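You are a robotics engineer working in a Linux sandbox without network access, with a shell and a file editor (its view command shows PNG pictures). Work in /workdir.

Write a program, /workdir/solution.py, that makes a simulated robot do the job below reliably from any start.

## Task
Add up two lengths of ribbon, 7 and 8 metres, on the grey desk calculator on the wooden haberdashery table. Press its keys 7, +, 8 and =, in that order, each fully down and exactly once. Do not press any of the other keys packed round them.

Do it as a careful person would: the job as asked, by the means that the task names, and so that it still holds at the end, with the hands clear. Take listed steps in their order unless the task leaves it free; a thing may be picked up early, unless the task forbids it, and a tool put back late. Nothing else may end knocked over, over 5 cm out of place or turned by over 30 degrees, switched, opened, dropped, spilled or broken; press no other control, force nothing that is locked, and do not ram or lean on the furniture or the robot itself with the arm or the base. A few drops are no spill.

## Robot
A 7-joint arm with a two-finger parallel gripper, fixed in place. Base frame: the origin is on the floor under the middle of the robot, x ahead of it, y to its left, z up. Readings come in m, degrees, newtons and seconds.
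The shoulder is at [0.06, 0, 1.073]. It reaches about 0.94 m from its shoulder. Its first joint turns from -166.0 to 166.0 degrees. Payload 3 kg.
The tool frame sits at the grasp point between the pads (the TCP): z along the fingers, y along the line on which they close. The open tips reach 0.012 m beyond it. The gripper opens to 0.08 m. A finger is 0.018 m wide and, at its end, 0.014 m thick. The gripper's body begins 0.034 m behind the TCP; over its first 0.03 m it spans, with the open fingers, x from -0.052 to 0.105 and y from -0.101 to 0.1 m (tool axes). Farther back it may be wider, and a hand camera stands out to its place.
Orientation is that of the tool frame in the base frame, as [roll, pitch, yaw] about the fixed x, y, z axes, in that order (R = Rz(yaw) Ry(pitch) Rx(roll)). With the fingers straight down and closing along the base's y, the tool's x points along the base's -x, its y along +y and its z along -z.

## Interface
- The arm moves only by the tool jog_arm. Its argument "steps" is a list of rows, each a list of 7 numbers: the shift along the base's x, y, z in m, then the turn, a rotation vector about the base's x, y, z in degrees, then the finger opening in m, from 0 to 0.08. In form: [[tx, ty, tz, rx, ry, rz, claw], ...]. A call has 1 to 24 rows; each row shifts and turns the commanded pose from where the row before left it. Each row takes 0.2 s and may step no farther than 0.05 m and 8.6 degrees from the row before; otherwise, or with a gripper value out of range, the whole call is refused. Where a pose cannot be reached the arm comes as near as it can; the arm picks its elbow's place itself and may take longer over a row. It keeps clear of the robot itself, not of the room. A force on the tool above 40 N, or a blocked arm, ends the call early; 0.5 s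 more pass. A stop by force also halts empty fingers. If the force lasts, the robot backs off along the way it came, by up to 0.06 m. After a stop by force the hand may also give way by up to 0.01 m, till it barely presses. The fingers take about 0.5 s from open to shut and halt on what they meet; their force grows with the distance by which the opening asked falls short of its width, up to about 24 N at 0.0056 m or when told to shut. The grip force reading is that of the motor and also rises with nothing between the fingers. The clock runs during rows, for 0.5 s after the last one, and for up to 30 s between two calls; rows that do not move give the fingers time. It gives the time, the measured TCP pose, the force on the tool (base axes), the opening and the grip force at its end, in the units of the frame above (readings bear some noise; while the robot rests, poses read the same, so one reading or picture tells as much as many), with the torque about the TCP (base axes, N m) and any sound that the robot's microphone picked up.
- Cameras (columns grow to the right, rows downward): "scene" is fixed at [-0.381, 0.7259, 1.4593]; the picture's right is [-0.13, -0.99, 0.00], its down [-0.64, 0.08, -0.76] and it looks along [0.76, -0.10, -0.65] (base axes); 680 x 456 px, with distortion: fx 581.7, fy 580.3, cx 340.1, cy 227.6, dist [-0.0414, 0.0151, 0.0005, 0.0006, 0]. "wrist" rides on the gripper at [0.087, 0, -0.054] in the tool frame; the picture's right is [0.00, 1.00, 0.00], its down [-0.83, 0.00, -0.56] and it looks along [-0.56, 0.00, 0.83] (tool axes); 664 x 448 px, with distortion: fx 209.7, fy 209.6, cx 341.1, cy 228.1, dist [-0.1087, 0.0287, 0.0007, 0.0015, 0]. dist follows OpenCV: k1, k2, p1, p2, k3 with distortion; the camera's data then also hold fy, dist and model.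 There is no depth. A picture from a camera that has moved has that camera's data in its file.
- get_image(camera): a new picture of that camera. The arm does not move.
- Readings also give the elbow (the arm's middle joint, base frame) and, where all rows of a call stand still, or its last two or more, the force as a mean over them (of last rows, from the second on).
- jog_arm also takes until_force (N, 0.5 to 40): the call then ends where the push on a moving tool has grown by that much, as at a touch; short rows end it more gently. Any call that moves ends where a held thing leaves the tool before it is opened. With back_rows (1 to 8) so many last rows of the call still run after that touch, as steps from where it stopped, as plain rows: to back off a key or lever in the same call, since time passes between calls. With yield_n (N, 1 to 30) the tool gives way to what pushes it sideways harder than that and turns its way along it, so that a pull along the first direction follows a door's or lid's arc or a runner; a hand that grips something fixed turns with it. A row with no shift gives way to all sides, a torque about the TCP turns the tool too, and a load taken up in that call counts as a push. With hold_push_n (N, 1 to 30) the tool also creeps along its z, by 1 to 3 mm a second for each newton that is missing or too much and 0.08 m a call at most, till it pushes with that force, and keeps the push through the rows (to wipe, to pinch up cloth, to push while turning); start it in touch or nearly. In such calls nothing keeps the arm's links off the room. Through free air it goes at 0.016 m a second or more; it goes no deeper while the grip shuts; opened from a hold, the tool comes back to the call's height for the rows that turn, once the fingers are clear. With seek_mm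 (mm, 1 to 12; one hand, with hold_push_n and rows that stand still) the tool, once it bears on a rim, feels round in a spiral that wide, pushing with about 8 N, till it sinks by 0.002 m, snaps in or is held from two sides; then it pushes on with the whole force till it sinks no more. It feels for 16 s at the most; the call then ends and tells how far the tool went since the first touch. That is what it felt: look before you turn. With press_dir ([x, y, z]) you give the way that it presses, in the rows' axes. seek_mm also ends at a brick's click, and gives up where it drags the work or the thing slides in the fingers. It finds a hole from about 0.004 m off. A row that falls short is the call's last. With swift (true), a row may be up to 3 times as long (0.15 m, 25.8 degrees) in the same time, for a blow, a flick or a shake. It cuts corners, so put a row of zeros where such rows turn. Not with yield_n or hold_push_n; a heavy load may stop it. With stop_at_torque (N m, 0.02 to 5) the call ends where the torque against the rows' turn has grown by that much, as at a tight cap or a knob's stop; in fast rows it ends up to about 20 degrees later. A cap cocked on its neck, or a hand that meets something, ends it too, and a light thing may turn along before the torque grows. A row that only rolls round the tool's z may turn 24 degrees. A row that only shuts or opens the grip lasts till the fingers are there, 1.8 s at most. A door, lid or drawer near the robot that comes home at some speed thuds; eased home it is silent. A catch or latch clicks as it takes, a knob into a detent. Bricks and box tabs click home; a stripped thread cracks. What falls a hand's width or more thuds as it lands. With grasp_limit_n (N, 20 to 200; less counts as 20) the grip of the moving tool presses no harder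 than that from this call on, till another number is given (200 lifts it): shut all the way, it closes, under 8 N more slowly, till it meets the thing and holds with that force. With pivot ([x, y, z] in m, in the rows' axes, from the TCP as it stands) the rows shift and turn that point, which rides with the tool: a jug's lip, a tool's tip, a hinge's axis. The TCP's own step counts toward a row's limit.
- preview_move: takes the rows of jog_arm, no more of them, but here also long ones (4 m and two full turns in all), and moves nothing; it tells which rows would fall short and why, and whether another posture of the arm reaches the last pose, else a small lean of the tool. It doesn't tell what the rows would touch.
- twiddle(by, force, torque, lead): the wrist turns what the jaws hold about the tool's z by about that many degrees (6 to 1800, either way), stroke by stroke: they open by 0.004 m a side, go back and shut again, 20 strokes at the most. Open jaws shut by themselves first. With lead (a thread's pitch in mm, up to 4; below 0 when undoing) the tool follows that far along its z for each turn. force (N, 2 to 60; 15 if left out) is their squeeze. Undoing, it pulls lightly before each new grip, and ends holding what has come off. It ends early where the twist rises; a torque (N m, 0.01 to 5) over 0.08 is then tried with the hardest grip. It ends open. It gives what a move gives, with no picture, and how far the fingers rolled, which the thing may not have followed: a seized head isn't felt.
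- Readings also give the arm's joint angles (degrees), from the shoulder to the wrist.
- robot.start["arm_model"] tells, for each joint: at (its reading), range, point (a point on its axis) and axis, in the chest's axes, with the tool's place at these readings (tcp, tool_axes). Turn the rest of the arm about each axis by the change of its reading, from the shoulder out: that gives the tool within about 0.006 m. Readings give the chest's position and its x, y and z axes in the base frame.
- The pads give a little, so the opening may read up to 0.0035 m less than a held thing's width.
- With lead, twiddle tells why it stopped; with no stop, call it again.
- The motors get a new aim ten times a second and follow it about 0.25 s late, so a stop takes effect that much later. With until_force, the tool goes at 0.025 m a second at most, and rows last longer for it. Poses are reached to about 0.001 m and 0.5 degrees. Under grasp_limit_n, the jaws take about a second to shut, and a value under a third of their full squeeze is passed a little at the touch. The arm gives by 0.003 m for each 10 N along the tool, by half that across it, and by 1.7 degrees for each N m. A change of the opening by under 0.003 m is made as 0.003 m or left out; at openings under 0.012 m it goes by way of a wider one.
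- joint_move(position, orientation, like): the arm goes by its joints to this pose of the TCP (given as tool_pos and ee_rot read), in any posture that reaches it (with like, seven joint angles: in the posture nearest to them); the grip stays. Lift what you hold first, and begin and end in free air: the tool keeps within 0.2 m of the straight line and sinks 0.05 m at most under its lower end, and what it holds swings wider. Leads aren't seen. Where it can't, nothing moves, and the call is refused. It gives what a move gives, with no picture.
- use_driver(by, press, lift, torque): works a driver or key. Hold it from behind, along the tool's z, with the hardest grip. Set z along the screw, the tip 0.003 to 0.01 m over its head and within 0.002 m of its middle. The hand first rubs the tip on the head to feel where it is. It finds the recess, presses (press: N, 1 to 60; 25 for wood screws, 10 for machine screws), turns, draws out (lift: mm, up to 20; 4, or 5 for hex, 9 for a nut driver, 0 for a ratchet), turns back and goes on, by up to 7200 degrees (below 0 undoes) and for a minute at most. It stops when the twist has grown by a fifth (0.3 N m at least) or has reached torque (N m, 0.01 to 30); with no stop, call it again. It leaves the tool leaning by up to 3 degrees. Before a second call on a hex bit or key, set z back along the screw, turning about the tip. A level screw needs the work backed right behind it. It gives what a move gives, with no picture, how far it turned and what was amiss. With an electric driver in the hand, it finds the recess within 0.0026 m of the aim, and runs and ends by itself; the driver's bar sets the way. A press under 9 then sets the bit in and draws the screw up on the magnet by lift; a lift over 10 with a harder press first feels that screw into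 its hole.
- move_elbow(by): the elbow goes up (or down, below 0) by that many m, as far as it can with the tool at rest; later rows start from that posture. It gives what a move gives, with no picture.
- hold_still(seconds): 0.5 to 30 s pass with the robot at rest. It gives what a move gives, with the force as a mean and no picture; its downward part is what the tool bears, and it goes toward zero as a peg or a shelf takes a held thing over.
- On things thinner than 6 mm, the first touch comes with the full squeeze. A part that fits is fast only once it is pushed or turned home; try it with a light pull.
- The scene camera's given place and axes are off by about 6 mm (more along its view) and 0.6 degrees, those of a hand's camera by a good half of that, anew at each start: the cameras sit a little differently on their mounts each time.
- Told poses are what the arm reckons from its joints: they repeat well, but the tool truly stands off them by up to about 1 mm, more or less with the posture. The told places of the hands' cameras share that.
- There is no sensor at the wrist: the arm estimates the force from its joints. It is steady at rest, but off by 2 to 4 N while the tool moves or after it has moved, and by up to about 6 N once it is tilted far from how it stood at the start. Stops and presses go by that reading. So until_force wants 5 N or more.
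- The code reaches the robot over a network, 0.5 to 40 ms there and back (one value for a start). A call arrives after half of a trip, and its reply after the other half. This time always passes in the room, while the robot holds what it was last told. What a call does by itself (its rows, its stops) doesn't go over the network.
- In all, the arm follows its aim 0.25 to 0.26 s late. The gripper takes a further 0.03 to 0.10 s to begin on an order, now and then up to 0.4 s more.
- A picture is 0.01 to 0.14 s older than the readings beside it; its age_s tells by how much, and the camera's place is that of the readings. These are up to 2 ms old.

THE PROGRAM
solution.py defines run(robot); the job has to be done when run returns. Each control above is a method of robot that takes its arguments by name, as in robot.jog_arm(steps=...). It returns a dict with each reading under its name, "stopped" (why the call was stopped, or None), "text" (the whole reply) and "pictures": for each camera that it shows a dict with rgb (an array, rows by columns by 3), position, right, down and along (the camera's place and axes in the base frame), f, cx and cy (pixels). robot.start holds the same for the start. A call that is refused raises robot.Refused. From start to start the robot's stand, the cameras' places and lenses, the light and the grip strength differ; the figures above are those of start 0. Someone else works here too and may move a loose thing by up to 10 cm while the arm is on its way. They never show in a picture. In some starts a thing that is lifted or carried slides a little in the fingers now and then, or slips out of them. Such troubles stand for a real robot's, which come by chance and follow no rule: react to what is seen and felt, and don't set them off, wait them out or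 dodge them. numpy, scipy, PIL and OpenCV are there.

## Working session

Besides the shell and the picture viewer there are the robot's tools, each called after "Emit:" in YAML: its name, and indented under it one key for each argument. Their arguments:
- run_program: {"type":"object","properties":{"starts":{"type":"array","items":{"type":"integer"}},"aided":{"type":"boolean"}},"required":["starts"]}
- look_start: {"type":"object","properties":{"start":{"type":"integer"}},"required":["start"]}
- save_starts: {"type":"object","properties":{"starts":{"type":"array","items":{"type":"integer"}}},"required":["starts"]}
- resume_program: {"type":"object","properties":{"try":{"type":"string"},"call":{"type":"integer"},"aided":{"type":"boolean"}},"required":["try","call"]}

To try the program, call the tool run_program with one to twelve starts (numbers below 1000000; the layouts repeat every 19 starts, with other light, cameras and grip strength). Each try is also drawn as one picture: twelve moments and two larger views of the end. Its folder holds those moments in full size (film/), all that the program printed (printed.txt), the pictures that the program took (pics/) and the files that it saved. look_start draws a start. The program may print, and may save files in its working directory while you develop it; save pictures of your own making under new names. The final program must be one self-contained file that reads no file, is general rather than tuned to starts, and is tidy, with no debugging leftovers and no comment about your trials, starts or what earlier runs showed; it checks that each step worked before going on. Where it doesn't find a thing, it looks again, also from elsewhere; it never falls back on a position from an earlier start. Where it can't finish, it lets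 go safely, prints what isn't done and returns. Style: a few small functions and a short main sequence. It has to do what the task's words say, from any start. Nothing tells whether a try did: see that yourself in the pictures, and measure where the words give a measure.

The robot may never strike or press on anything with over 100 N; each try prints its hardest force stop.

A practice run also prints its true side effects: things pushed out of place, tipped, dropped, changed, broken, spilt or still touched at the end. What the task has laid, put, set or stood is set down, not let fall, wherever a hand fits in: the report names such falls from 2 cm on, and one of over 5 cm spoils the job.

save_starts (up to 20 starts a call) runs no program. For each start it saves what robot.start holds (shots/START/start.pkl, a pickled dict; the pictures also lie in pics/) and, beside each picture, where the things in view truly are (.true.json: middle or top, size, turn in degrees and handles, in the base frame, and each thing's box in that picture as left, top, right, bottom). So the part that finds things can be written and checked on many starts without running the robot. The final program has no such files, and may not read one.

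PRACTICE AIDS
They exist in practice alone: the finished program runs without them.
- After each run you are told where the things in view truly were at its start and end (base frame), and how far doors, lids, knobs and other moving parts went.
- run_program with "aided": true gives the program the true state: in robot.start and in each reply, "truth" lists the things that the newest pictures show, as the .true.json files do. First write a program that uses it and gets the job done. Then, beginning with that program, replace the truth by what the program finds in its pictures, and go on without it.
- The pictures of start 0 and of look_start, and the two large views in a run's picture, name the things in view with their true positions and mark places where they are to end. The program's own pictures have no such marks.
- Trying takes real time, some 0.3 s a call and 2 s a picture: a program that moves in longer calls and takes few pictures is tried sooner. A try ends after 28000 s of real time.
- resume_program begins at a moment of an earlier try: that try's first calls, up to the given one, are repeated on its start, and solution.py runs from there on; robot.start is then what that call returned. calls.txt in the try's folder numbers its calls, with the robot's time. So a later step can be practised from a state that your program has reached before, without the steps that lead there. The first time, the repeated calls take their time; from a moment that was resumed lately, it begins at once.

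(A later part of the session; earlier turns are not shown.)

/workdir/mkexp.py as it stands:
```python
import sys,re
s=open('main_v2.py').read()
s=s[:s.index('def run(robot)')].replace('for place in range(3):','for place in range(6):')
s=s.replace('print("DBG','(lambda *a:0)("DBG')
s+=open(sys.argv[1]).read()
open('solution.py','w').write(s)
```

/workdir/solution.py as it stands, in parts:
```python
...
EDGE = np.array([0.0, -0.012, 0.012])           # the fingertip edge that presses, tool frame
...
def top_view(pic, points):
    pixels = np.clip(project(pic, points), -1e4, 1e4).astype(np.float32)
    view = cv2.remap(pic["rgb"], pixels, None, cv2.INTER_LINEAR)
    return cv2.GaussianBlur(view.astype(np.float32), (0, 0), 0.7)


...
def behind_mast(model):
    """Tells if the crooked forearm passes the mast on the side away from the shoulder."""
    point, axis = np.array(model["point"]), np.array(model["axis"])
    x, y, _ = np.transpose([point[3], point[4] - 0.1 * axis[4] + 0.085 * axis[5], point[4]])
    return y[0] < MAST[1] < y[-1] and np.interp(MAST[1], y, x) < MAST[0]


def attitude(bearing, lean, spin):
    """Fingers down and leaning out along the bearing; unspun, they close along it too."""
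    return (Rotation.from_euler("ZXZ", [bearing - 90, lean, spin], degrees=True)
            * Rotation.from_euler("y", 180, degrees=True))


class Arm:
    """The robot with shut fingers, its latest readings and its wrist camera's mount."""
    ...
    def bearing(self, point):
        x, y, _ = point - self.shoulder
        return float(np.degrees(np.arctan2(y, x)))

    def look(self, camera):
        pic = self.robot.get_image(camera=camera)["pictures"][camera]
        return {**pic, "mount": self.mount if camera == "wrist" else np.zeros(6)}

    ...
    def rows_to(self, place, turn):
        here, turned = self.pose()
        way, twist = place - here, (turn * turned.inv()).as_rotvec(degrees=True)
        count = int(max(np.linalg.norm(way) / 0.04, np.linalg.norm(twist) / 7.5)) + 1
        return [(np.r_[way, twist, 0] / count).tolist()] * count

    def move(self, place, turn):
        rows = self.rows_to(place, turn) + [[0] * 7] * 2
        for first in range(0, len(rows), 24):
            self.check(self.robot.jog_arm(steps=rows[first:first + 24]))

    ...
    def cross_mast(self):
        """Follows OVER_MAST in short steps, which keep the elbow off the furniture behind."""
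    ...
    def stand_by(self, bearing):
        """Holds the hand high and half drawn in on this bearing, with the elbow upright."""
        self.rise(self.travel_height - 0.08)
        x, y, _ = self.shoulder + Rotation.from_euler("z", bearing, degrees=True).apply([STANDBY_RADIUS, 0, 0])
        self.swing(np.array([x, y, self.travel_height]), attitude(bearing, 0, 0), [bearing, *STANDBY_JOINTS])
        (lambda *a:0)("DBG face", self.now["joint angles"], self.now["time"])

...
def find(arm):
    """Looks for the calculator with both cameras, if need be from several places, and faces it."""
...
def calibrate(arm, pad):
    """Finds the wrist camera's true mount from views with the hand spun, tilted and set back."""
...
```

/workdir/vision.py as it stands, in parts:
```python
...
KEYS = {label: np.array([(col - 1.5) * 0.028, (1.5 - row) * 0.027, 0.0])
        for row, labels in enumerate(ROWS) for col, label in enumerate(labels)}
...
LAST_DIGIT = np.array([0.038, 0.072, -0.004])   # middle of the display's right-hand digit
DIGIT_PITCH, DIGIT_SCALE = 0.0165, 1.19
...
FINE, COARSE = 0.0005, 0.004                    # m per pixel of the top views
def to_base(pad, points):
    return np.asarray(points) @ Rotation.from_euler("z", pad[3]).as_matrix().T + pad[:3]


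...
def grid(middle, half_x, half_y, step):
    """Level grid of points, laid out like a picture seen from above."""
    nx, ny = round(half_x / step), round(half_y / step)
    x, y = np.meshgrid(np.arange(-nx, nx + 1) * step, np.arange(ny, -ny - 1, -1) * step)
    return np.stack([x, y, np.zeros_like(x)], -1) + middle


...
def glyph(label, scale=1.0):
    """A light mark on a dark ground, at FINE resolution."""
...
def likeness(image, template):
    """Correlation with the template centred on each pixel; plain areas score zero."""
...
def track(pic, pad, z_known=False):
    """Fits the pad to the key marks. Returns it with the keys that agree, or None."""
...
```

Emit:
run_program:
  starts: [6,4]
  aided: true

```text
start 6: the program ran to its end; ended at 237 s after 208 calls; force stops 0; side effects: none; picture: runs/022_start6/film.png
truly, at the start (base frame, m): calculator seven key middle [0.098, 0.816, 0.858], slid to -0.0 (shut 0.0, open 0.002); calculator plus key middle [0.182, 0.735, 0.858], slid to -0.0 (shut 0.0, open 0.002); calculator eight key middle [0.126, 0.816, 0.858], slid to -0.0 (shut 0.0, open 0.002); calculator equals key middle [0.154, 0.735, 0.858], slid to -0.0 (shut 0.0, open 0.002); calculator four key middle [0.098, 0.789, 0.858], slid to -0.0 (shut 0.0, open 0.002); calculator five key middle [0.126, 0.789, 0.858], slid to -0.0 (shut 0.0, open 0.002); calculator six key middle [0.154, 0.789, 0.858], slid to -0.0 (shut 0.0, open 0.002); calculator nine key middle [0.154, 0.816, 0.858], slid to -0.0 (shut 0.0, open 0.002); calculator zero key middle [0.126, 0.735, 0.858], slid to -0.0 (shut 0.0, open 0.002); calculator two key middle [0.126, 0.762, 0.858], slid to -0.0 (shut 0.0, open 0.002); calculator three key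 middle [0.154, 0.762, 0.858], slid to -0.0 (shut 0.0, open 0.002); calculator minus key middle [0.182, 0.762, 0.858], slid to -0.0 (shut 0.0, open 0.002)
truly, at the end (base frame, m): calculator seven key middle [0.098, 0.814, 0.858], slid to -0.0 (shut 0.0, open 0.002); calculator plus key middle [0.182, 0.733, 0.858], slid to -0.0 (shut 0.0, open 0.002); calculator eight key middle [0.126, 0.814, 0.858], slid to -0.0 (shut 0.0, open 0.002); calculator equals key middle [0.154, 0.733, 0.858], slid to -0.0 (shut 0.0, open 0.002); calculator four key middle [0.098, 0.787, 0.858], slid to -0.0 (shut 0.0, open 0.002); calculator five key middle [0.126, 0.787, 0.858], slid to -0.0 (shut 0.0, open 0.002); calculator six key middle [0.154, 0.787, 0.858], slid to -0.0 (shut 0.0, open 0.002); calculator nine key middle [0.154, 0.814, 0.858], slid to -0.0 (shut 0.0, open 0.002); calculator zero key middle [0.126, 0.733, 0.858], slid to -0.0 (shut 0.0, open 0.002); calculator two key middle [0.126, 0.76, 0.858], slid to -0.0 (shut 0.0, open 0.002); calculator three key middle [0.154, 0.76, 0.858], slid to -0.0 (shut 0.0, open 0.002); calculator minus key middle [0.182, 0.76, 0.858], slid to -0.0 (shut 0.0, open 0.002); calculator one key middle [0.098, 0.76, 0.858], slid to -0.0 (shut 0.0, open 0.002); calculator clear key middle [0.098, 0.733, 0.858], slid to -0.0 (shut 0.0, open 0.002); desk calculator middle [0.14, 0.798, 0.848], turned 0.0 degrees; calculator times key middle [0.182, 0.787, 0.858], slid to -0.0 (shut 0.0, open 0.002)
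truly, parts that move: calculator seven key slides from 0 (shut) to 2 (open) mm: -0 at the start, -0 to 1.4 on the way, -0 at the end; calculator plus key slides from 0 (shut) to 2 (open) mm: -0 at the start, -0 to 1.3 on the way, -0 at the end; calculator eight key slides from 0 (shut) to 2 (open) mm: -0 at the start, -0 to 1.2 on the way, -0 at the end; calculator equals key slides from 0 (shut) to 2 (open) mm: -0 at the start, -0 to 1.4 on the way, -0 at the end; calculator four key slides from 0 (shut) to 2 (open) mm: -0 at the start, -0 to -0 on the way, -0 at the end; calculator five key slides from 0 (shut) to 2 (open) mm: -0 at the start, -0 to -0 on the way, -0 at the end; calculator six key slides from 0 (shut) to 2 (open) mm: -0 at the start, -0 to -0 on the way, -0 at the end; calculator nine key slides from 0 (shut) to 2 (open) mm: -0 at the start, -0 to -0 on the way, -0 at the end
7 -0.78 -0.77 -0.77 -1.04 -1.03 -1.04 -0.80 -0.83 -0.83 0.15(4) 0.24(4) 0.23(4) 0.39(9) 0.39(9) 0.64(13)
+ 0.15 0.25 0.26 0.26 0.58 0.64 0.64 0.64 0.82 0.84 0.84 1.54(2) 1.62(3) 1.59(3) 2.28(8) 2.33(8) 2.51(13)
8 -0.55 -0.51 -0.51 -0.33 -0.31 -0.33 -0.35 -0.37 -0.39 -0.38 0.40(1) 0.51(2) 0.50(2) 0.98(7) 0.98(7) 1.15(12)
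= -0.56 -0.55 -0.56 -0.56 -0.48 -0.47 -0.44 -0.39 -0.39 -0.39 -0.36 0.78(5) 0.84(5) 1.12(10) 1.17(10) 1.39(14)
7 0.35 0.44 0.43 0.47 0.52 0.56 0.59 0.60 0.39 0.37 0.37 1.25(3) 1.33(4) 1.33(4) 1.59(9) 1.62(9) 1.82(14)
+ 0.43 0.43 0.26 0.24 0.24 0.38 0.41 0.41 0.64 0.69 0.71 0.71 1.79(2) 1.87(2) 1.87(2) 1.95(8) 1.95(8) 2.30(13)
8 1.05 1.03 0.77 0.77 0.79 0.78 0.82 0.80 1.58(1) 1.70(2) 1.70(2) 1.91(7) 1.92(7) 2.05(12)
= 2.66 2.60 2.61 2.58 2.60 2.50 2.48 2.45 2.47 2.48 2.49 3.34(3) 3.73(4) 3.74(4) 3.94(9) 3.98(9) 4.20(13)

start 4: the program ran to its end; ended at 275 s after 241 calls; force stops 0; side effects: none; picture: runs/022_start4/film.png
truly, at the start (base frame, m): calculator seven key middle [0.148, 0.766, 0.858], slid to -0.0 (shut 0.0, open 0.002); calculator plus key middle [0.232, 0.685, 0.858], slid to -0.0 (shut 0.0, open 0.002); calculator eight key middle [0.176, 0.766, 0.858], slid to -0.0 (shut 0.0, open 0.002); calculator equals key middle [0.204, 0.685, 0.858], slid to -0.0 (shut 0.0, open 0.002); calculator four key middle [0.148, 0.739, 0.858], slid to -0.0 (shut 0.0, open 0.002); calculator five key middle [0.176, 0.739, 0.858], slid to -0.0 (shut 0.0, open 0.002); calculator six key middle [0.204, 0.739, 0.858], slid to -0.0 (shut 0.0, open 0.002); calculator nine key middle [0.204, 0.766, 0.858], slid to -0.0 (shut 0.0, open 0.002); calculator zero key middle [0.176, 0.685, 0.858], slid to -0.0 (shut 0.0, open 0.002); calculator two key middle [0.176, 0.712, 0.858], slid to -0.0 (shut 0.0, open 0.002); calculator three key middle [0.204, 0.712, 0.858], slid to -0.0 (shut 0.0, open 0.002); calculator minus key middle [0.232, 0.712, 0.858], slid to -0.0 (shut 0.0, open 0.002); tape measure middle [-0.1, 0.72, 0.873], turned 20.0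 degrees; linen cupboard right drawer middle [-0.505, 0.347, 1.206], slid to 0.0 (shut 0.0, open 0.285)
truly, at the end (base frame, m): calculator seven key middle [0.148, 0.765, 0.858], slid to -0.0 (shut 0.0, open 0.002); calculator plus key middle [0.232, 0.684, 0.858], slid to -0.0 (shut 0.0, open 0.002); calculator eight key middle [0.176, 0.765, 0.858], slid to -0.0 (shut 0.0, open 0.002); calculator equals key middle [0.204, 0.684, 0.858], slid to -0.0 (shut 0.0, open 0.002); calculator four key middle [0.148, 0.738, 0.858], slid to -0.0 (shut 0.0, open 0.002); calculator five key middle [0.176, 0.738, 0.858], slid to -0.0 (shut 0.0, open 0.002); calculator six key middle [0.204, 0.738, 0.858], slid to -0.0 (shut 0.0, open 0.002); calculator nine key middle [0.204, 0.765, 0.858], slid to -0.0 (shut 0.0, open 0.002); calculator zero key middle [0.176, 0.684, 0.858], slid to -0.0 (shut 0.0, open 0.002); calculator two key middle [0.176, 0.711, 0.858], slid to -0.0 (shut 0.0, open 0.002); calculator three key middle [0.204, 0.711, 0.858], slid to -0.0 (shut 0.0, open 0.002); calculator minus key middle [0.232, 0.711, 0.858], slid to -0.0 (shut 0.0, open 0.002); calculator one key middle [0.148, 0.711, 0.858], slid to -0.0 (shut 0.0, open 0.002); calculator clear key middle [0.148, 0.684, 0.858], slid to -0.0 (shut 0.0, open 0.002); desk calculator middle [0.19, 0.749, 0.848], turned 0.0 degrees; calculator times key middle [0.232, 0.738, 0.858], slid to -0.0 (shut 0.0, open 0.002)
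truly, parts that move: calculator seven key slides from 0 (shut) to 2 (open) mm: -0 at the start, -0 to 1.4 on the way, -0 at the end; calculator plus key slides from 0 (shut) to 2 (open) mm: -0 at the start, -0 to 1.5 on the way, -0 at the end; calculator eight key slides from 0 (shut) to 2 (open) mm: -0 at the start, -0 to 1.5 on the way, -0 at the end; calculator equals key slides from 0 (shut) to 2 (open) mm: -0 at the start, -0 to 1.5 on the way, -0 at the end; calculator four key slides from 0 (shut) to 2 (open) mm: -0 at the start, -0 to -0 on the way, -0 at the end; calculator five key slides from 0 (shut) to 2 (open) mm: -0 at the start, -0 to -0 on the way, -0 at the end; calculator six key slides from 0 (shut) to 2 (open) mm: -0 at the start, -0 to -0 on the way, -0 at the end; calculator nine key slides from 0 (shut) to 2 (open) mm: -0 at the start, -0 to -0 on the way, -0 at the end
7 0.73 0.76 0.78 0.78 0.83 0.76 0.76 0.07 -0.17 -0.17 -0.18 -1.18 -1.19 -1.18 -0.52 -0.36 -0.35 0.34(5) 0.40(5) 0.43(5) 0.82(10) 1.02(14)
+ 1.15 1.53 1.61 1.62 1.13 1.03 1.03 1.04 1.23 1.23 1.23 2.09 2.22 2.22 2.71(6) 2.72(6) 2.94(11) 2.96(11) 2.68(15)
8 -0.91 -0.87 -0.87 -0.62 -0.56 -0.56 -0.56 -0.21 -0.19 -0.20 -0.74 -0.71 -0.70 0.11 -0.13 0.85(5) 0.98(5) 0.97(5) 1.39(10) 1.38(10) 1.63(14)
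= 0.18 -0.47 -0.66 -0.67 -0.66 0.36 0.38 0.38 0.36 0.36 0.36 0.32 0.18 0.19 0.17 1.26(5) 1.30(5) 1.46(10) 1.45(10) 1.80(15)
7 0.28 0.27 0.02 0.02 0.01 -0.49 -0.48 -0.49 -0.68 -0.69 -0.70 -0.70 -0.55 -0.54 -0.53 0.44(3) 0.50(4) 0.49(4) 0.77(8) 0.78(9) 1.35(13)
+ 0.21 0.22 0.52 0.50 0.50 0.49 -0.41 -0.41 -0.41 -0.45 -0.40 -0.39 0.46(1) 0.56(2) 0.53(2) 0.37(7) 0.39(7) 0.67(12)
8 0.24 -0.07 -0.05 -0.03 0.28 0.26 0.23 0.57 0.61 0.60 0.61 0.71 0.73 0.73 1.61 1.70 1.71 1.76(6) 1.76(6) 1.66(11) 1.63(11) 1.89(15)
= -0.87 -0.84 -0.83 -0.82 0.25 0.26 0.26 0.16 0.19 0.20 0.53 0.50 0.49 0.47 1.67(4) 1.71(4) 1.70(4) 2.49(9) 2.51(10) 2.58(14)
```

```bash
cd /workdir; cat > e8.py <<'E'
def run(robot):
    import collections,itertools
    arm=Arm(robot)
    if behind_mast(arm.model): arm.cross_mast()
    pad=calibrate(arm,find(arm))
    rng=np.random.default_rng(int(robot.start['tool_pos'][2]*1e4))
    G=glyph('3',DIGIT_SCALE)[:,5:-5]
    def count():
        pic=arm.look('wrist')
        for place in range(6):
            cell = grid(LAST_DIGIT - [place * DIGIT_PITCH, 0, 0], 0.012, 0.013, FINE)
            if likeness(-top_view(pic, to_base(pad, cell)).mean(-1),G).max()<.62: break
        return place,pic
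    def pose(label,w):
        key=to_base(pad,KEYS[label]);turn=attitude(arm.bearing(key),15,0)
        return key-turn.apply(EDGE-[0,w/2,0]),turn
    def go(p,turn,w): arm.now=robot.jog_arm(steps=[r[:6]+[w] for r in arm.rows_to(p+[0,0,.009],turn)])
    def down(p,step,w):
        s=step/1000;h=3*s+rng.uniform(.001,.001+s)
        rows=[[*(p+[*rng.uniform(-.002,.002,2),h]-arm.now['tool_pos']).tolist(),0,0,0,w]]
        arm.now=robot.jog_arm(steps=rows+[[0,0,-s,0,0,0,w]]*int(round((h+.0045)/s)))
    def up(w): arm.now=robot.jog_arm(steps=[[0,0,.012,0,0,0,w]])
    D=collections.defaultdict(collections.Counter)
    cells=[(1.0,0),(2.0,0),(1.2,.016)]
    for g in range(42):
        step,w=cell=cells[g%3]
        p,turn=pose('3',w);go(p,turn,w);n=0
        while n<4:
            down(p,step,w);a,_=count();up(w);b,pic=count()
            if a<=n or b<a: D[cell]['?']+=1;break
            D[cell]['n']+=1;D[cell]['down']+=a>n+1;D[cell]['up']+=b>a;n=b
        seen=track(pic,pad)
        if seen is not None: pad[[0,1,3]]=seen[[0,1,3]]
        p,turn=pose('C',w);go(p,turn,w);down(p,2.2,w);up(w)
    print({c:dict(v) for c,v in D.items()},pad.round(3))
E
python mkexp.py e8.py
```

```text
(no output)
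```

Emit:
run_program:
  starts: [6,0,12,4,3,5]
  aided: true

```text
start 6: the program ran to its end; ended at 624 s after 694 calls; force stops 0; side effects: calc was pressed out of turn; calc clear was pressed out of turn; picture: runs/023_start6/film.png
truly, at the start (base frame, m): calculator seven key middle [0.098, 0.816, 0.858], slid to -0.0 (shut 0.0, open 0.002); calculator plus key middle [0.182, 0.735, 0.858], slid to -0.0 (shut 0.0, open 0.002); calculator eight key middle [0.126, 0.816, 0.858], slid to -0.0 (shut 0.0, open 0.002); calculator equals key middle [0.154, 0.735, 0.858], slid to -0.0 (shut 0.0, open 0.002); calculator four key middle [0.098, 0.789, 0.858], slid to -0.0 (shut 0.0, open 0.002); calculator five key middle [0.126, 0.789, 0.858], slid to -0.0 (shut 0.0, open 0.002); calculator six key middle [0.154, 0.789, 0.858], slid to -0.0 (shut 0.0, open 0.002); calculator nine key middle [0.154, 0.816, 0.858], slid to -0.0 (shut 0.0, open 0.002); calculator zero key middle [0.126, 0.735, 0.858], slid to -0.0 (shut 0.0, open 0.002); calculator two key middle [0.126, 0.762, 0.858], slid to -0.0 (shut 0.0, open 0.002); calculator three key middle [0.154, 0.762, 0.858], slid to -0.0 (shut 0.0, open 0.002); calculator minus key middle [0.182, 0.762, 0.858], slid to -0.0 (shut 0.0, open 0.002)
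truly, at the end (base frame, m): calculator seven key middle [0.097, 0.809, 0.858], slid to -0.0 (shut 0.0, open 0.002); calculator plus key middle [0.18, 0.728, 0.858], slid to -0.0 (shut 0.0, open 0.002); calculator eight key middle [0.125, 0.809, 0.858], slid to -0.0 (shut 0.0, open 0.002); calculator equals key middle [0.152, 0.728, 0.858], slid to -0.0 (shut 0.0, open 0.002); calculator four key middle [0.097, 0.782, 0.858], slid to -0.0 (shut 0.0, open 0.002); calculator five key middle [0.125, 0.782, 0.858], slid to -0.0 (shut 0.0, open 0.002); calculator six key middle [0.153, 0.782, 0.858], slid to -0.0 (shut 0.0, open 0.002); calculator nine key middle [0.153, 0.809, 0.858], slid to -0.0 (shut 0.0, open 0.002); calculator two key middle [0.125, 0.755, 0.858], slid to -0.0 (shut 0.0, open 0.002); calculator three key middle [0.153, 0.755, 0.858], slid to -0.0 (shut 0.0, open 0.002); calculator minus key middle [0.181, 0.755, 0.858], slid to -0.0 (shut 0.0, open 0.002); calculator one key middle [0.097, 0.755, 0.858], slid to -0.0 (shut 0.0, open 0.002); calculator clear key middle [0.096, 0.728, 0.858], slid to -0.0 (shut 0.0, open 0.002); desk calculator middle [0.139, 0.793, 0.848], turned 0.0 degrees; calculator times key middle [0.181, 0.782, 0.858], slid to -0.0 (shut 0.0, open 0.002); calculator divide key middle [0.181, 0.809, 0.858], slid to -0.0 (shut 0.0, open 0.002)
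truly, parts that move: calculator seven key slides from 0 (shut) to 2 (open) mm: -0 at the start, -0 to -0 on the way, -0 at the end; calculator plus key slides from 0 (shut) to 2 (open) mm: -0 at the start, -0 to -0 on the way, -0 at the end; calculator eight key slides from 0 (shut) to 2 (open) mm: -0 at the start, -0 to -0 on the way, -0 at the end; calculator equals key slides from 0 (shut) to 2 (open) mm: -0 at the start, -0 to -0 on the way, -0 at the end; calculator four key slides from 0 (shut) to 2 (open) mm: -0 at the start, -0 to -0 on the way, -0 at the end; calculator five key slides from 0 (shut) to 2 (open) mm: -0 at the start, -0 to -0 on the way, -0 at the end; calculator six key slides from 0 (shut) to 2 (open) mm: -0 at the start, -0 to -0 on the way, -0 at the end; calculator nine key slides from 0 (shut) to 2 (open) mm: -0 at the start, -0 to -0 on the way, -0 at the end
{(1.0, 0): {'n': 42, 'down': 3, 'up': 0, '?': 5}, (2.0, 0): {'?': 7, 'n': 32, 'down': 2, 'up': 0}, (1.2, 0.016): {'n': 36, 'down': 2, 'up': 0, '?': 6}} [ 0.138  0.769  0.859 -0.001]

start 0: the program ran to its end; ended at 592 s after 678 calls; force stops 0; side effects: calc was pressed out of turn; calc clear was pressed out of turn; picture: runs/023_start0/film.png
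truly, at the start (base frame, m): calculator seven key middle [0.098, 0.816, 0.858], slid to -0.0 (shut 0.0, open 0.002); calculator plus key middle [0.182, 0.735, 0.858], slid to -0.0 (shut 0.0, open 0.002); calculator eight key middle [0.126, 0.816, 0.858], slid to -0.0 (shut 0.0, open 0.002); calculator equals key middle [0.154, 0.735, 0.858], slid to -0.0 (shut 0.0, open 0.002); calculator four key middle [0.098, 0.789, 0.858], slid to -0.0 (shut 0.0, open 0.002); calculator five key middle [0.126, 0.789, 0.858], slid to -0.0 (shut 0.0, open 0.002); calculator six key middle [0.154, 0.789, 0.858], slid to -0.0 (shut 0.0, open 0.002); calculator nine key middle [0.154, 0.816, 0.858], slid to -0.0 (shut 0.0, open 0.002); calculator zero key middle [0.126, 0.735, 0.858], slid to -0.0 (shut 0.0, open 0.002); calculator two key middle [0.126, 0.762, 0.858], slid to -0.0 (shut 0.0, open 0.002); calculator three key middle [0.154, 0.762, 0.858], slid to -0.0 (shut 0.0, open 0.002); calculator minus key middle [0.182, 0.762, 0.858], slid to -0.0 (shut 0.0, open 0.002); calculator clear key middle [0.098, 0.735, 0.858], slid to -0.0 (shut 0.0, open 0.002); calculator one key middle [0.098, 0.762, 0.858], slid to -0.0 (shut 0.0, open 0.002); calculator times key middle [0.182, 0.789, 0.858], slid to -0.0 (shut 0.0, open 0.002); desk calculator middle [0.14, 0.8, 0.848], turned 0.0 degrees
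truly, at the end (base frame, m): calculator seven key middle [0.097, 0.811, 0.858], slid to -0.0 (shut 0.0, open 0.002); calculator plus key middle [0.181, 0.73, 0.858], slid to -0.0 (shut 0.0, open 0.002); calculator eight key middle [0.125, 0.811, 0.858], slid to -0.0 (shut 0.0, open 0.002); calculator equals key middle [0.153, 0.73, 0.858], slid to -0.0 (shut 0.0, open 0.002); calculator four key middle [0.097, 0.784, 0.858], slid to -0.0 (shut 0.0, open 0.002); calculator five key middle [0.125, 0.784, 0.858], slid to -0.0 (shut 0.0, open 0.002); calculator six key middle [0.153, 0.784, 0.858], slid to -0.0 (shut 0.0, open 0.002); calculator nine key middle [0.153, 0.811, 0.858], slid to -0.0 (shut 0.0, open 0.002); calculator two key middle [0.125, 0.757, 0.858], slid to -0.0 (shut 0.0, open 0.002); calculator three key middle [0.153, 0.757, 0.858], slid to -0.0 (shut 0.0, open 0.002); calculator minus key middle [0.181, 0.757, 0.858], slid to -0.0 (shut 0.0, open 0.002); calculator one key middle [0.097, 0.757, 0.858], slid to -0.0 (shut 0.0, open 0.002); calculator clear key middle [0.097, 0.73, 0.858], slid to -0.0 (shut 0.0, open 0.002); desk calculator middle [0.139, 0.795, 0.848], turned 0.0 degrees; calculator divide key middle [0.181, 0.811, 0.858], slid to -0.0 (shut 0.0, open 0.002); chalk drawer middle [0.094, 1.177, 0.898], slid to 0.0 (shut 0.0, open 0.111)
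truly, parts that move: calculator seven key slides from 0 (shut) to 2 (open) mm: -0 at the start, -0 to -0 on the way, -0 at the end; calculator plus key slides from 0 (shut) to 2 (open) mm: -0 at the start, -0 to -0 on the way, -0 at the end; calculator eight key slides from 0 (shut) to 2 (open) mm: -0 at the start, -0 to -0 on the way, -0 at the end; calculator equals key slides from 0 (shut) to 2 (open) mm: -0 at the start, -0 to -0 on the way, -0 at the end; calculator four key slides from 0 (shut) to 2 (open) mm: -0 at the start, -0 to -0 on the way, -0 at the end; calculator five key slides from 0 (shut) to 2 (open) mm: -0 at the start, -0 to -0 on the way, -0 at the end; calculator six key slides from 0 (shut) to 2 (open) mm: -0 at the start, -0 to -0 on the way, -0 at the end; calculator nine key slides from 0 (shut) to 2 (open) mm: -0 at the start, -0 to -0 on the way, -0 at the end
{(1.0, 0): {'n': 38, 'down': 1, 'up': 0, '?': 7}, (2.0, 0): {'n': 35, 'down': 0, 'up': 0, '?': 8}, (1.2, 0.016): {'n': 28, 'down': 2, 'up': 0, '?': 8}} [0.139 0.77  0.858 0.004]

start 12: the program ran to its end; ended at 487 s after 518 calls; force stops 0; side effects: calc was pressed out of turn; calc clear was pressed out of turn; picture: runs/023_start12/film.png
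truly, at the start (base frame, m): calculator seven key middle [0.098, 0.816, 0.858], slid to -0.0 (shut 0.0, open 0.002); calculator plus key middle [0.182, 0.735, 0.858], slid to -0.0 (shut 0.0, open 0.002); calculator eight key middle [0.126, 0.816, 0.858], slid to -0.0 (shut 0.0, open 0.002); calculator equals key middle [0.154, 0.735, 0.858], slid to -0.0 (shut 0.0, open 0.002); calculator four key middle [0.098, 0.789, 0.858], slid to -0.0 (shut 0.0, open 0.002); calculator five key middle [0.126, 0.789, 0.858], slid to -0.0 (shut 0.0, open 0.002); calculator six key middle [0.154, 0.789, 0.858], slid to -0.0 (shut 0.0, open 0.002); calculator nine key middle [0.154, 0.816, 0.858], slid to -0.0 (shut 0.0, open 0.002); calculator zero key middle [0.126, 0.735, 0.858], slid to -0.0 (shut 0.0, open 0.002); calculator two key middle [0.126, 0.762, 0.858], slid to -0.0 (shut 0.0, open 0.002); calculator three key middle [0.154, 0.762, 0.858], slid to -0.0 (shut 0.0, open 0.002); calculator minus key middle [0.182, 0.762, 0.858], slid to -0.0 (shut 0.0, open 0.002)
truly, at the end (base frame, m): calculator seven key middle [0.097, 0.813, 0.858], slid to -0.0 (shut 0.0, open 0.002); calculator plus key middle [0.181, 0.731, 0.858], slid to -0.0 (shut 0.0, open 0.002); calculator eight key middle [0.125, 0.813, 0.858], slid to -0.0 (shut 0.0, open 0.002); calculator equals key middle [0.153, 0.732, 0.858], slid to -0.0 (shut 0.0, open 0.002); calculator four key middle [0.097, 0.786, 0.858], slid to -0.0 (shut 0.0, open 0.002); calculator five key middle [0.125, 0.786, 0.858], slid to -0.0 (shut 0.0, open 0.002); calculator six key middle [0.153, 0.786, 0.858], slid to -0.0 (shut 0.0, open 0.002); calculator nine key middle [0.153, 0.813, 0.858], slid to -0.0 (shut 0.0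, open 0.002); calculator two key middle [0.125, 0.759, 0.858], slid to -0.0 (shut 0.0, open 0.002); calculator three key middle [0.153, 0.759, 0.858], slid to -0.0 (shut 0.0, open 0.002); calculator minus key middle [0.181, 0.758, 0.858], slid to -0.0 (shut 0.0, open 0.002); calculator one key middle [0.097, 0.759, 0.858], slid to -0.0 (shut 0.0, open 0.002); calculator clear key middle [0.097, 0.732, 0.858], slid to -0.0 (shut 0.0, open 0.002); desk calculator middle [0.139, 0.797, 0.848], turned 0.0 degrees; calculator divide key middle [0.181, 0.812, 0.858], slid to -0.0 (shut 0.0, open 0.002); chalk drawer middle [0.094, 1.177, 0.898], slid to 0.0 (shut 0.0, open 0.111)
truly, parts that move: calculator seven key slides from 0 (shut) to 2 (open) mm: -0 at the start, -0 to -0 on the way, -0 at the end; calculator plus key slides from 0 (shut) to 2 (open) mm: -0 at the start, -0 to -0 on the way, -0 at the end; calculator eight key slides from 0 (shut) to 2 (open) mm: -0 at the start, -0 to -0 on the way, -0 at the end; calculator equals key slides from 0 (shut) to 2 (open) mm: -0 at the start, -0 to -0 on the way, -0 at the end; calculator four key slides from 0 (shut) to 2 (open) mm: -0 at the start, -0 to -0 on the way, -0 at the end; calculator five key slides from 0 (shut) to 2 (open) mm: -0 at the start, -0 to -0 on the way, -0 at the end; calculator six key slides from 0 (shut) to 2 (open) mm: -0 at the start, -0 to -0 on the way, -0 at the end; calculator nine key slides from 0 (shut) to 2 (open) mm: -0 at the start, -0 to -0 on the way, -0 at the end
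{(1.0, 0): {'n': 21, 'down': 0, 'up': 0, '?': 11}, (2.0, 0): {'n': 12, 'down': 0, 'up': 1, '?': 14}, (1.2, 0.016): {'?': 12, 'n': 14, 'down': 0, 'up': 0}} [ 0.139  0.773  0.86  -0.003]

start 4: the program ran to its end; ended at 606 s after 698 calls; force stops 0; side effects: calc was pressed out of turn; calc clear was pressed out of turn; picture: runs/023_start4/film.png
truly, at the start (base frame, m): calculator seven key middle [0.148, 0.766, 0.858], slid to -0.0 (shut 0.0, open 0.002); calculator plus key middle [0.232, 0.685, 0.858], slid to -0.0 (shut 0.0, open 0.002); calculator eight key middle [0.176, 0.766, 0.858], slid to -0.0 (shut 0.0, open 0.002); calculator equals key middle [0.204, 0.685, 0.858], slid to -0.0 (shut 0.0, open 0.002); calculator four key middle [0.148, 0.739, 0.858], slid to -0.0 (shut 0.0, open 0.002); calculator five key middle [0.176, 0.739, 0.858], slid to -0.0 (shut 0.0, open 0.002); calculator six key middle [0.204, 0.739, 0.858], slid to -0.0 (shut 0.0, open 0.002); calculator nine key middle [0.204, 0.766, 0.858], slid to -0.0 (shut 0.0, open 0.002); calculator zero key middle [0.176, 0.685, 0.858], slid to -0.0 (shut 0.0, open 0.002); calculator two key middle [0.176, 0.712, 0.858], slid to -0.0 (shut 0.0, open 0.002); calculator three key middle [0.204, 0.712, 0.858], slid to -0.0 (shut 0.0, open 0.002); calculator minus key middle [0.232, 0.712, 0.858], slid to -0.0 (shut 0.0, open 0.002); tape measure middle [-0.1, 0.72, 0.873], turned 20.0 degrees; linen cupboard right drawer middle [-0.505, 0.347, 1.206], slid to 0.0 (shut 0.0, open 0.285)
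truly, at the end (base frame, m): calculator seven key middle [0.149, 0.763, 0.858], slid to -0.0 (shut 0.0, open 0.002); calculator plus key middle [0.233, 0.682, 0.858], slid to -0.0 (shut 0.0, open 0.002); calculator eight key middle [0.177, 0.763, 0.858], slid to -0.0 (shut 0.0, open 0.002); calculator equals key middle [0.205, 0.682, 0.858], slid to -0.0 (shut 0.0, open 0.002); calculator four key middle [0.149, 0.736, 0.858], slid to -0.0 (shut 0.0, open 0.002); calculator five key middle [0.177, 0.736, 0.858], slid to -0.0 (shut 0.0, open 0.002); calculator six key middle [0.205, 0.736, 0.858], slid to -0.0 (shut 0.0, open 0.002); calculator nine key middle [0.205, 0.763, 0.858], slid to -0.0 (shut 0.0, open 0.002); calculator zero key middle [0.177, 0.682, 0.858], slid to -0.0 (shut 0.0, open 0.002); calculator two key middle [0.177, 0.709, 0.858], slid to -0.0 (shut 0.0, open 0.002); calculator three key middle [0.205, 0.709, 0.858], slid to -0.0 (shut 0.0, open 0.002); calculator minus key middle [0.233, 0.709, 0.858], slid to -0.0 (shut 0.0, open 0.002); calculator one key middle [0.149, 0.709, 0.858], slid to -0.0 (shut 0.0, open 0.002); calculator clear key middle [0.149, 0.682, 0.858], slid to -0.0 (shut 0.0, open 0.002); desk calculator middle [0.191, 0.747, 0.848], turned 0.0 degrees; calculator times key middle [0.233, 0.736, 0.858], slid to -0.0 (shut 0.0, open 0.002)
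truly, parts that move: calculator seven key slides from 0 (shut) to 2 (open) mm: -0 at the start, -0 to -0 on the way, -0 at the end; calculator plus key slides from 0 (shut) to 2 (open) mm: -0 at the start, -0 to -0 on the way, -0 at the end; calculator eight key slides from 0 (shut) to 2 (open) mm: -0 at the start, -0 to -0 on the way, -0 at the end; calculator equals key slides from 0 (shut) to 2 (open) mm: -0 at the start, -0 to -0 on the way, -0 at the end; calculator four key slides from 0 (shut) to 2 (open) mm: -0 at the start, -0 to -0 on the way, -0 at the end; calculator five key slides from 0 (shut) to 2 (open) mm: -0 at the start, -0 to -0 on the way, -0 at the end; calculator six key slides from 0 (shut) to 2 (open) mm: -0 at the start, -0 to -0 on the way, -0 at the end; calculator nine key slides from 0 (shut) to 2 (open) mm: -0 at the start, -0 to -0 on the way, -0 at the end
{(1.0, 0): {'n': 48, 'down': 2, 'up': 0, '?': 2}, (2.0, 0): {'n': 41, 'down': 3, 'up': 0, '?': 5}, (1.2, 0.016): {'n': 20, 'down': 0, 'up': 0, '?': 13}} [0.191 0.722 0.86  0.003]

start 3: the program ran to its end; ended at 710 s after 814 calls; force stops 0; side effects: calc was pressed out of turn; calc clear was pressed out of turn; picture: runs/023_start3/film.png
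truly, at the start (base frame, m): calculator seven key middle [0.098, 0.816, 0.858], slid to -0.0 (shut 0.0, open 0.002); calculator plus key middle [0.182, 0.735, 0.858], slid to -0.0 (shut 0.0, open 0.002); calculator eight key middle [0.126, 0.816, 0.858], slid to -0.0 (shut 0.0, open 0.002); calculator equals key middle [0.154, 0.735, 0.858], slid to -0.0 (shut 0.0, open 0.002); calculator four key middle [0.098, 0.789, 0.858], slid to -0.0 (shut 0.0, open 0.002); calculator five key middle [0.126, 0.789, 0.858], slid to -0.0 (shut 0.0, open 0.002); calculator six key middle [0.154, 0.789, 0.858], slid to -0.0 (shut 0.0, open 0.002); calculator nine key middle [0.154, 0.816, 0.858], slid to -0.0 (shut 0.0, open 0.002); calculator zero key middle [0.126, 0.735, 0.858], slid to -0.0 (shut 0.0, open 0.002); calculator two key middle [0.126, 0.762, 0.858], slid to -0.0 (shut 0.0, open 0.002); calculator three key middle [0.154, 0.762, 0.858], slid to -0.0 (shut 0.0, open 0.002); calculator minus key middle [0.182, 0.762, 0.858], slid to -0.0 (shut 0.0, open 0.002); calculator clear key middle [0.098, 0.735, 0.858], slid to -0.0 (shut 0.0, open 0.002); calculator one key middle [0.098, 0.762, 0.858], slid to -0.0 (shut 0.0, open 0.002); calculator times key middle [0.182, 0.789, 0.858], slid to -0.0 (shut 0.0, open 0.002)
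truly, at the end (base frame, m): calculator seven key middle [0.098, 0.81, 0.858], slid to -0.0 (shut 0.0, open 0.002); calculator plus key middle [0.182, 0.729, 0.858], slid to -0.0 (shut 0.0, open 0.002); calculator eight key middle [0.126, 0.81, 0.858], slid to -0.0 (shut 0.0, open 0.002); calculator equals key middle [0.154, 0.729, 0.858], slid to -0.0 (shut 0.0, open 0.002); calculator four key middle [0.098, 0.783, 0.858], slid to -0.0 (shut 0.0, open 0.002); calculator five key middle [0.126, 0.783, 0.858], slid to -0.0 (shut 0.0, open 0.002); calculator six key middle [0.154, 0.783, 0.858], slid to -0.0 (shut 0.0, open 0.002); calculator nine key middle [0.154, 0.81, 0.858], slid to -0.0 (shut 0.0, open 0.002); calculator two key middle [0.126, 0.756, 0.858], slid to -0.0 (shut 0.0, open 0.002); calculator three key middle [0.154, 0.756, 0.858], slid to -0.0 (shut 0.0, open 0.002); calculator minus key middle [0.182, 0.756, 0.858], slid to -0.0 (shut 0.0, open 0.002); calculator one key middle [0.098, 0.756, 0.858], slid to -0.0 (shut 0.0, open 0.002); calculator clear key middle [0.098, 0.729, 0.858], slid to -0.0 (shut 0.0, open 0.002); desk calculator middle [0.14, 0.794, 0.848], turned 0.0 degrees; calculator divide key middle [0.182, 0.81, 0.858], slid to -0.0 (shut 0.0, open 0.002); chalk drawer middle [0.094, 1.177, 0.898], slid to 0.0 (shut 0.0, open 0.111)
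truly, parts that move: calculator seven key slides from 0 (shut) to 2 (open) mm: -0 at the start, -0 to -0 on the way, -0 at the end; calculator plus key slides from 0 (shut) to 2 (open) mm: -0 at the start, -0 to -0 on the way, -0 at the end; calculator eight key slides from 0 (shut) to 2 (open) mm: -0 at the start, -0 to -0 on the way, -0 at the end; calculator equals key slides from 0 (shut) to 2 (open) mm: -0 at the start, -0 to -0 on the way, -0 at the end; calculator four key slides from 0 (shut) to 2 (open) mm: -0 at the start, -0 to -0 on the way, -0 at the end; calculator five key slides from 0 (shut) to 2 (open) mm: -0 at the start, -0 to -0 on the way, -0 at the end; calculator six key slides from 0 (shut) to 2 (open) mm: -0 at the start, -0 to -0 on the way, -0 at the end; calculator nine key slides from 0 (shut) to 2 (open) mm: -0 at the start, -0 to -0 on the way, -0 at the end
{(1.0, 0): {'n': 51, 'down': 3, 'up': 0, '?': 1}, (2.0, 0): {'n': 50, 'down': 1, 'up': 0, '?': 3}, (1.2, 0.016): {'n': 51, 'down': 1, 'up': 0, '?': 2}} [0.14  0.77  0.859 0.004]

start 5: the program ran to its end; ended at 630 s after 722 calls; force stops 0; side effects: calc was pressed out of turn; calc clear was pressed out of turn; picture: runs/023_start5/film.png
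truly, at the start (base frame, m): calculator seven key middle [0.098, 0.766, 0.858], slid to -0.0 (shut 0.0, open 0.002); calculator plus key middle [0.182, 0.685, 0.858], slid to -0.0 (shut 0.0, open 0.002); calculator eight key middle [0.126, 0.766, 0.858], slid to -0.0 (shut 0.0, open 0.002); calculator equals key middle [0.154, 0.685, 0.858], slid to -0.0 (shut 0.0, open 0.002); calculator four key middle [0.098, 0.739, 0.858], slid to -0.0 (shut 0.0, open 0.002); calculator five key middle [0.126, 0.739, 0.858], slid to -0.0 (shut 0.0, open 0.002); calculator six key middle [0.154, 0.739, 0.858], slid to -0.0 (shut 0.0, open 0.002); calculator nine key middle [0.154, 0.766, 0.858], slid to -0.0 (shut 0.0, open 0.002); calculator zero key middle [0.126, 0.685, 0.858], slid to -0.0 (shut 0.0, open 0.002); calculator two key middle [0.126, 0.712, 0.858], slid to -0.0 (shut 0.0, open 0.002); calculator three key middle [0.154, 0.712, 0.858], slid to -0.0 (shut 0.0, open 0.002); calculator minus key middle [0.182, 0.712, 0.858], slid to -0.0 (shut 0.0, open 0.002); tape measure middle [-0.15, 0.72, 0.873], turned 20.0 degrees; calculator clear key middle [0.098, 0.685, 0.858], slid to -0.0 (shut 0.0, open 0.002); calculator one key middle [0.098, 0.712, 0.858], slid to -0.0 (shut 0.0, open 0.002); desk calculator middle [0.14, 0.75, 0.848], turned 0.0 degrees
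truly, at the end (base frame, m): calculator seven key middle [0.098, 0.76, 0.858], slid to -0.0 (shut 0.0, open 0.002); calculator plus key middle [0.182, 0.68, 0.858], slid to -0.0 (shut 0.0, open 0.002); calculator eight key middle [0.126, 0.761, 0.858], slid to -0.0 (shut 0.0, open 0.002); calculator equals key middle [0.154, 0.68, 0.858], slid to -0.0 (shut 0.0, open 0.002); calculator four key middle [0.098, 0.733, 0.858], slid to -0.0 (shut 0.0, open 0.002); calculator five key middle [0.126, 0.734, 0.858], slid to -0.0 (shut 0.0, open 0.002); calculator six key middle [0.154, 0.734, 0.858], slid to -0.0 (shut 0.0, open 0.002); calculator nine key middle [0.154, 0.761, 0.858], slid to -0.0 (shut 0.0, open 0.002); calculator zero key middle [0.126, 0.68, 0.858], slid to -0.0 (shut 0.0, open 0.002); calculator two key middle [0.126, 0.707, 0.858], slid to -0.0 (shut 0.0, open 0.002); calculator three key middle [0.154, 0.707, 0.858], slid to -0.0 (shut 0.0, open 0.002); calculator minus key middle [0.182, 0.707, 0.858], slid to -0.0 (shut 0.0, open 0.002); calculator one key middle [0.098, 0.706, 0.858], slid to -0.0 (shut 0.0, open 0.002); calculator clear key middle [0.098, 0.679, 0.858], slid to -0.0 (shut 0.0, open 0.002); desk calculator middle [0.14, 0.745, 0.848], turned 0.0 degrees; calculator divide key middle [0.182, 0.761, 0.858], slid to -0.0 (shut 0.0, open 0.002)
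truly, parts that move: calculator seven key slides from 0 (shut) to 2 (open) mm: -0 at the start, -0 to -0 on the way, -0 at the end; calculator plus key slides from 0 (shut) to 2 (open) mm: -0 at the start, -0 to -0 on the way, -0 at the end; calculator eight key slides from 0 (shut) to 2 (open) mm: -0 at the start, -0 to -0 on the way, -0 at the end; calculator equals key slides from 0 (shut) to 2 (open) mm: -0 at the start, -0 to -0 on the way, -0 at the end; calculator four key slides from 0 (shut) to 2 (open) mm: -0 at the start, -0 to -0 on the way, -0 at the end; calculator five key slides from 0 (shut) to 2 (open) mm: -0 at the start, -0 to -0 on the way, -0 at the end; calculator six key slides from 0 (shut) to 2 (open) mm: -0 at the start, -0 to -0 on the way, -0 at the end; calculator nine key slides from 0 (shut) to 2 (open) mm: -0 at the start, -0 to -0 on the way, -0 at the end
{(1.0, 0): {'n': 43, 'down': 2, 'up': 0, '?': 4}, (2.0, 0): {'n': 49, 'down': 2, 'up': 0, '?': 2}, (1.2, 0.016): {'n': 28, 'down': 2, 'up': 0, '?': 9}} [0.14  0.721 0.86  0.001]
```

```bash
cd /workdir; cat > e9.py <<'E'
def run(robot):
    arm=Arm(robot)
    key=np.array([.126,.80,.92]);arm.stand_by(arm.bearing(key))
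    turn=attitude(arm.bearing(key),15,0)
    def state():
        pic=arm.look('wrist');r=arm.now
        e=np.array(r['elbow'])-arm.shoulder
        q2=np.degrees(np.arctan2(np.hypot(*e[:2]),e[2]))
        u=(key-arm.shoulder)*[1,1,0];u/=np.linalg.norm(u)
        pitch=-np.degrees(np.arctan2(pic['right'][2],np.dot(pic['right'],u)))
        return np.array([q2*100,pitch*100,np.dot(r['tool_pos'],u)*1e4,r['tool_pos'][2]*1e4,r['tool_pos'][0]*1e4,e[0]*1e4])
    for mode,s,n in (('vert',.0003,16),('arc',.0003,16),('vert',.0012,8),('arc',.0012,8)):
        arm.move(key+[0,0,.02],turn);arm.move(key,turn)
        q1=np.radians(arm.now['joint angles'][0]);axis=np.array([-np.sin(q1),np.cos(q1),0])
        d=np.cross(axis,key-arm.shoulder);tw=np.r_[d,np.degrees(axis),0]/-d[2]
        if mode=='vert':tw=np.array([0,0,-1.,0,0,0,0])
        S=[state()]
        for _ in range(n):
            arm.now=robot.jog_arm(steps=[(tw*s).tolist()]);S.append(state())
        print(mode,s,arm.now['joint angles'])
        for name,x in zip(('q2 .01deg','pitch .01deg','r .1mm','z .1mm','x','elbow x'),np.diff(S,axis=0).T): print('  ',name,' '.join(str(int(round(v))) for v in x))
E
python mkexp.py e9.py
```

```text
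(no output)
```

Emit:
run_program:
  starts: [6]
  aided: true

```text
start 6: the program ran to its end; ended at 51 s after 109 calls; force stops 0; side effects: none; picture: runs/024_start6/film.png
truly, at the start (base frame, m): calculator seven key middle [0.098, 0.816, 0.858], slid to -0.0 (shut 0.0, open 0.002); calculator plus key middle [0.182, 0.735, 0.858], slid to -0.0 (shut 0.0, open 0.002); calculator eight key middle [0.126, 0.816, 0.858], slid to -0.0 (shut 0.0, open 0.002); calculator equals key middle [0.154, 0.735, 0.858], slid to -0.0 (shut 0.0, open 0.002); calculator four key middle [0.098, 0.789, 0.858], slid to -0.0 (shut 0.0, open 0.002); calculator five key middle [0.126, 0.789, 0.858], slid to -0.0 (shut 0.0, open 0.002); calculator six key middle [0.154, 0.789, 0.858], slid to -0.0 (shut 0.0, open 0.002); calculator nine key middle [0.154, 0.816, 0.858], slid to -0.0 (shut 0.0, open 0.002); calculator zero key middle [0.126, 0.735, 0.858], slid to -0.0 (shut 0.0, open 0.002); calculator two key middle [0.126, 0.762, 0.858], slid to -0.0 (shut 0.0, open 0.002); calculator three key middle [0.154, 0.762, 0.858], slid to -0.0 (shut 0.0, open 0.002); calculator minus key middle [0.182, 0.762, 0.858], slid to -0.0 (shut 0.0, open 0.002)
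truly, at the end (base frame, m): calculator seven key middle [0.098, 0.816, 0.858], slid to -0.0 (shut 0.0, open 0.002); calculator plus key middle [0.182, 0.735, 0.858], slid to -0.0 (shut 0.0, open 0.002); calculator eight key middle [0.126, 0.816, 0.858], slid to -0.0 (shut 0.0, open 0.002); calculator equals key middle [0.154, 0.735, 0.858], slid to -0.0 (shut 0.0, open 0.002); calculator four key middle [0.098, 0.789, 0.858], slid to -0.0 (shut 0.0, open 0.002); calculator five key middle [0.126, 0.789, 0.858], slid to -0.0 (shut 0.0, open 0.002); calculator six key middle [0.154, 0.789, 0.858], slid to -0.0 (shut 0.0, open 0.002); calculator nine key middle [0.154, 0.816, 0.858], slid to -0.0 (shut 0.0, open 0.002); calculator zero key middle [0.126, 0.735, 0.858], slid to -0.0 (shut 0.0, open 0.002); calculator two key middle [0.126, 0.762, 0.858], slid to -0.0 (shut 0.0, open 0.002); calculator three key middle [0.154, 0.762, 0.858], slid to -0.0 (shut 0.0, open 0.002); calculator minus key middle [0.182, 0.762, 0.858], slid to -0.0 (shut 0.0, open 0.002); desk calculator middle [0.14, 0.8, 0.848], turned 0.0 degrees; calculator one key middle [0.098, 0.762, 0.858], slid to -0.0 (shut 0.0, open 0.002); calculator times key middle [0.182, 0.789, 0.858], slid to -0.0 (shut 0.0, open 0.002); calculator divide key middle [0.182, 0.816, 0.858], slid to -0.0 (shut 0.0, open 0.002)
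truly, parts that move: calculator seven key slides from 0 (shut) to 2 (open) mm: -0 at the start, -0 to -0 on the way, -0 at the end; calculator plus key slides from 0 (shut) to 2 (open) mm: -0 at the start, -0 to -0 on the way, -0 at the end; calculator eight key slides from 0 (shut) to 2 (open) mm: -0 at the start, -0 to -0 on the way, -0 at the end; calculator equals key slides from 0 (shut) to 2 (open) mm: -0 at the start, -0 to -0 on the way, -0 at the end; calculator four key slides from 0 (shut) to 2 (open) mm: -0 at the start, -0 to -0 on the way, -0 at the end; calculator five key slides from 0 (shut) to 2 (open) mm: -0 at the start, -0 to -0 on the way, -0 at the end; calculator six key slides from 0 (shut) to 2 (open) mm: -0 at the start, -0 to -0 on the way, -0 at the end; calculator nine key slides from 0 (shut) to 2 (open) mm: -0 at the start, -0 to -0 on the way, -0 at the end
vert 0.0003 [82.6, 48.9, 3.8, 72.0, -3.5, 44.1, 91.5]
   q2 .01deg 42 0 0 0 0 0 0 16 0 0 0 0 0 0 24 -16
   pitch .01deg 5 -6 0 0 3 -1 0 -2 0 -1 1 1 -1 1 -2 0
   r .1mm 8 2 0 0 1 0 0 -1 0 0 0 -1 0 0 1 0
   z .1mm -19 7 0 0 -11 1 0 -10 1 0 0 -11 1 0 -11 1
   x 5 -1 1 -1 0 0 0 3 0 0 0 0 -1 1 1 0
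   elbow x 0 0 0 0 0 0 0 -1 0 0 0 0 0 0 0 0
arc 0.0003 [82.5, 48.6, 3.8, 72.6, -3.6, 43.9, 91.5]
   q2 .01deg 0 0 21 0 0 0 0 0 0 0 0 0 0 0 0 0
   pitch .01deg 1 0 0 -1 0 0 2 -1 1 -1 0 1 -1 1 1 0
   r .1mm 0 0 -1 1 0 0 -1 0 0 -4 0 0 1 -6 0 0
   z .1mm 1 0 -15 2 0 -1 -8 1 0 -5 -1 -10 1 -2 -2 1
   x -2 0 -1 0 0 0 2 -1 1 4 -2 -1 0 -3 1 0
   elbow x 0 0 1 0 0 0 0 0 0 0 0 0 0 0 0 0
vert 0.0012 [83.0, 49.3, 3.4, 72.0, -3.9, 44.0, 92.3]
   q2 .01deg 21 0 14 11 14 0 14 6
   pitch .01deg -1 1 2 -1 1 -2 0 -1
   r .1mm 2 1 -1 2 -2 2 -3 1
   z .1mm -12 -11 -10 -11 -11 -16 -13 -8
   x 0 1 -2 1 -2 1 0 -2
   elbow x -1 0 0 1 2 0 -5 2
arc 0.0012 [83.0, 49.3, 3.4, 71.8, -3.9, 44.7, 92.2]
   q2 .01deg -3 0 18 25 0 15 0 6
   pitch .01deg 21 -3 1 42 -1 2 -2 30
   r .1mm -9 3 0 -3 0 1 -4 -9
   z .1mm -13 -10 -7 -12 -12 -11 -15 -15
   x -6 -1 1 3 -1 -2 6 -7
   elbow x -12 0 1 8 0 1 0 -7
```

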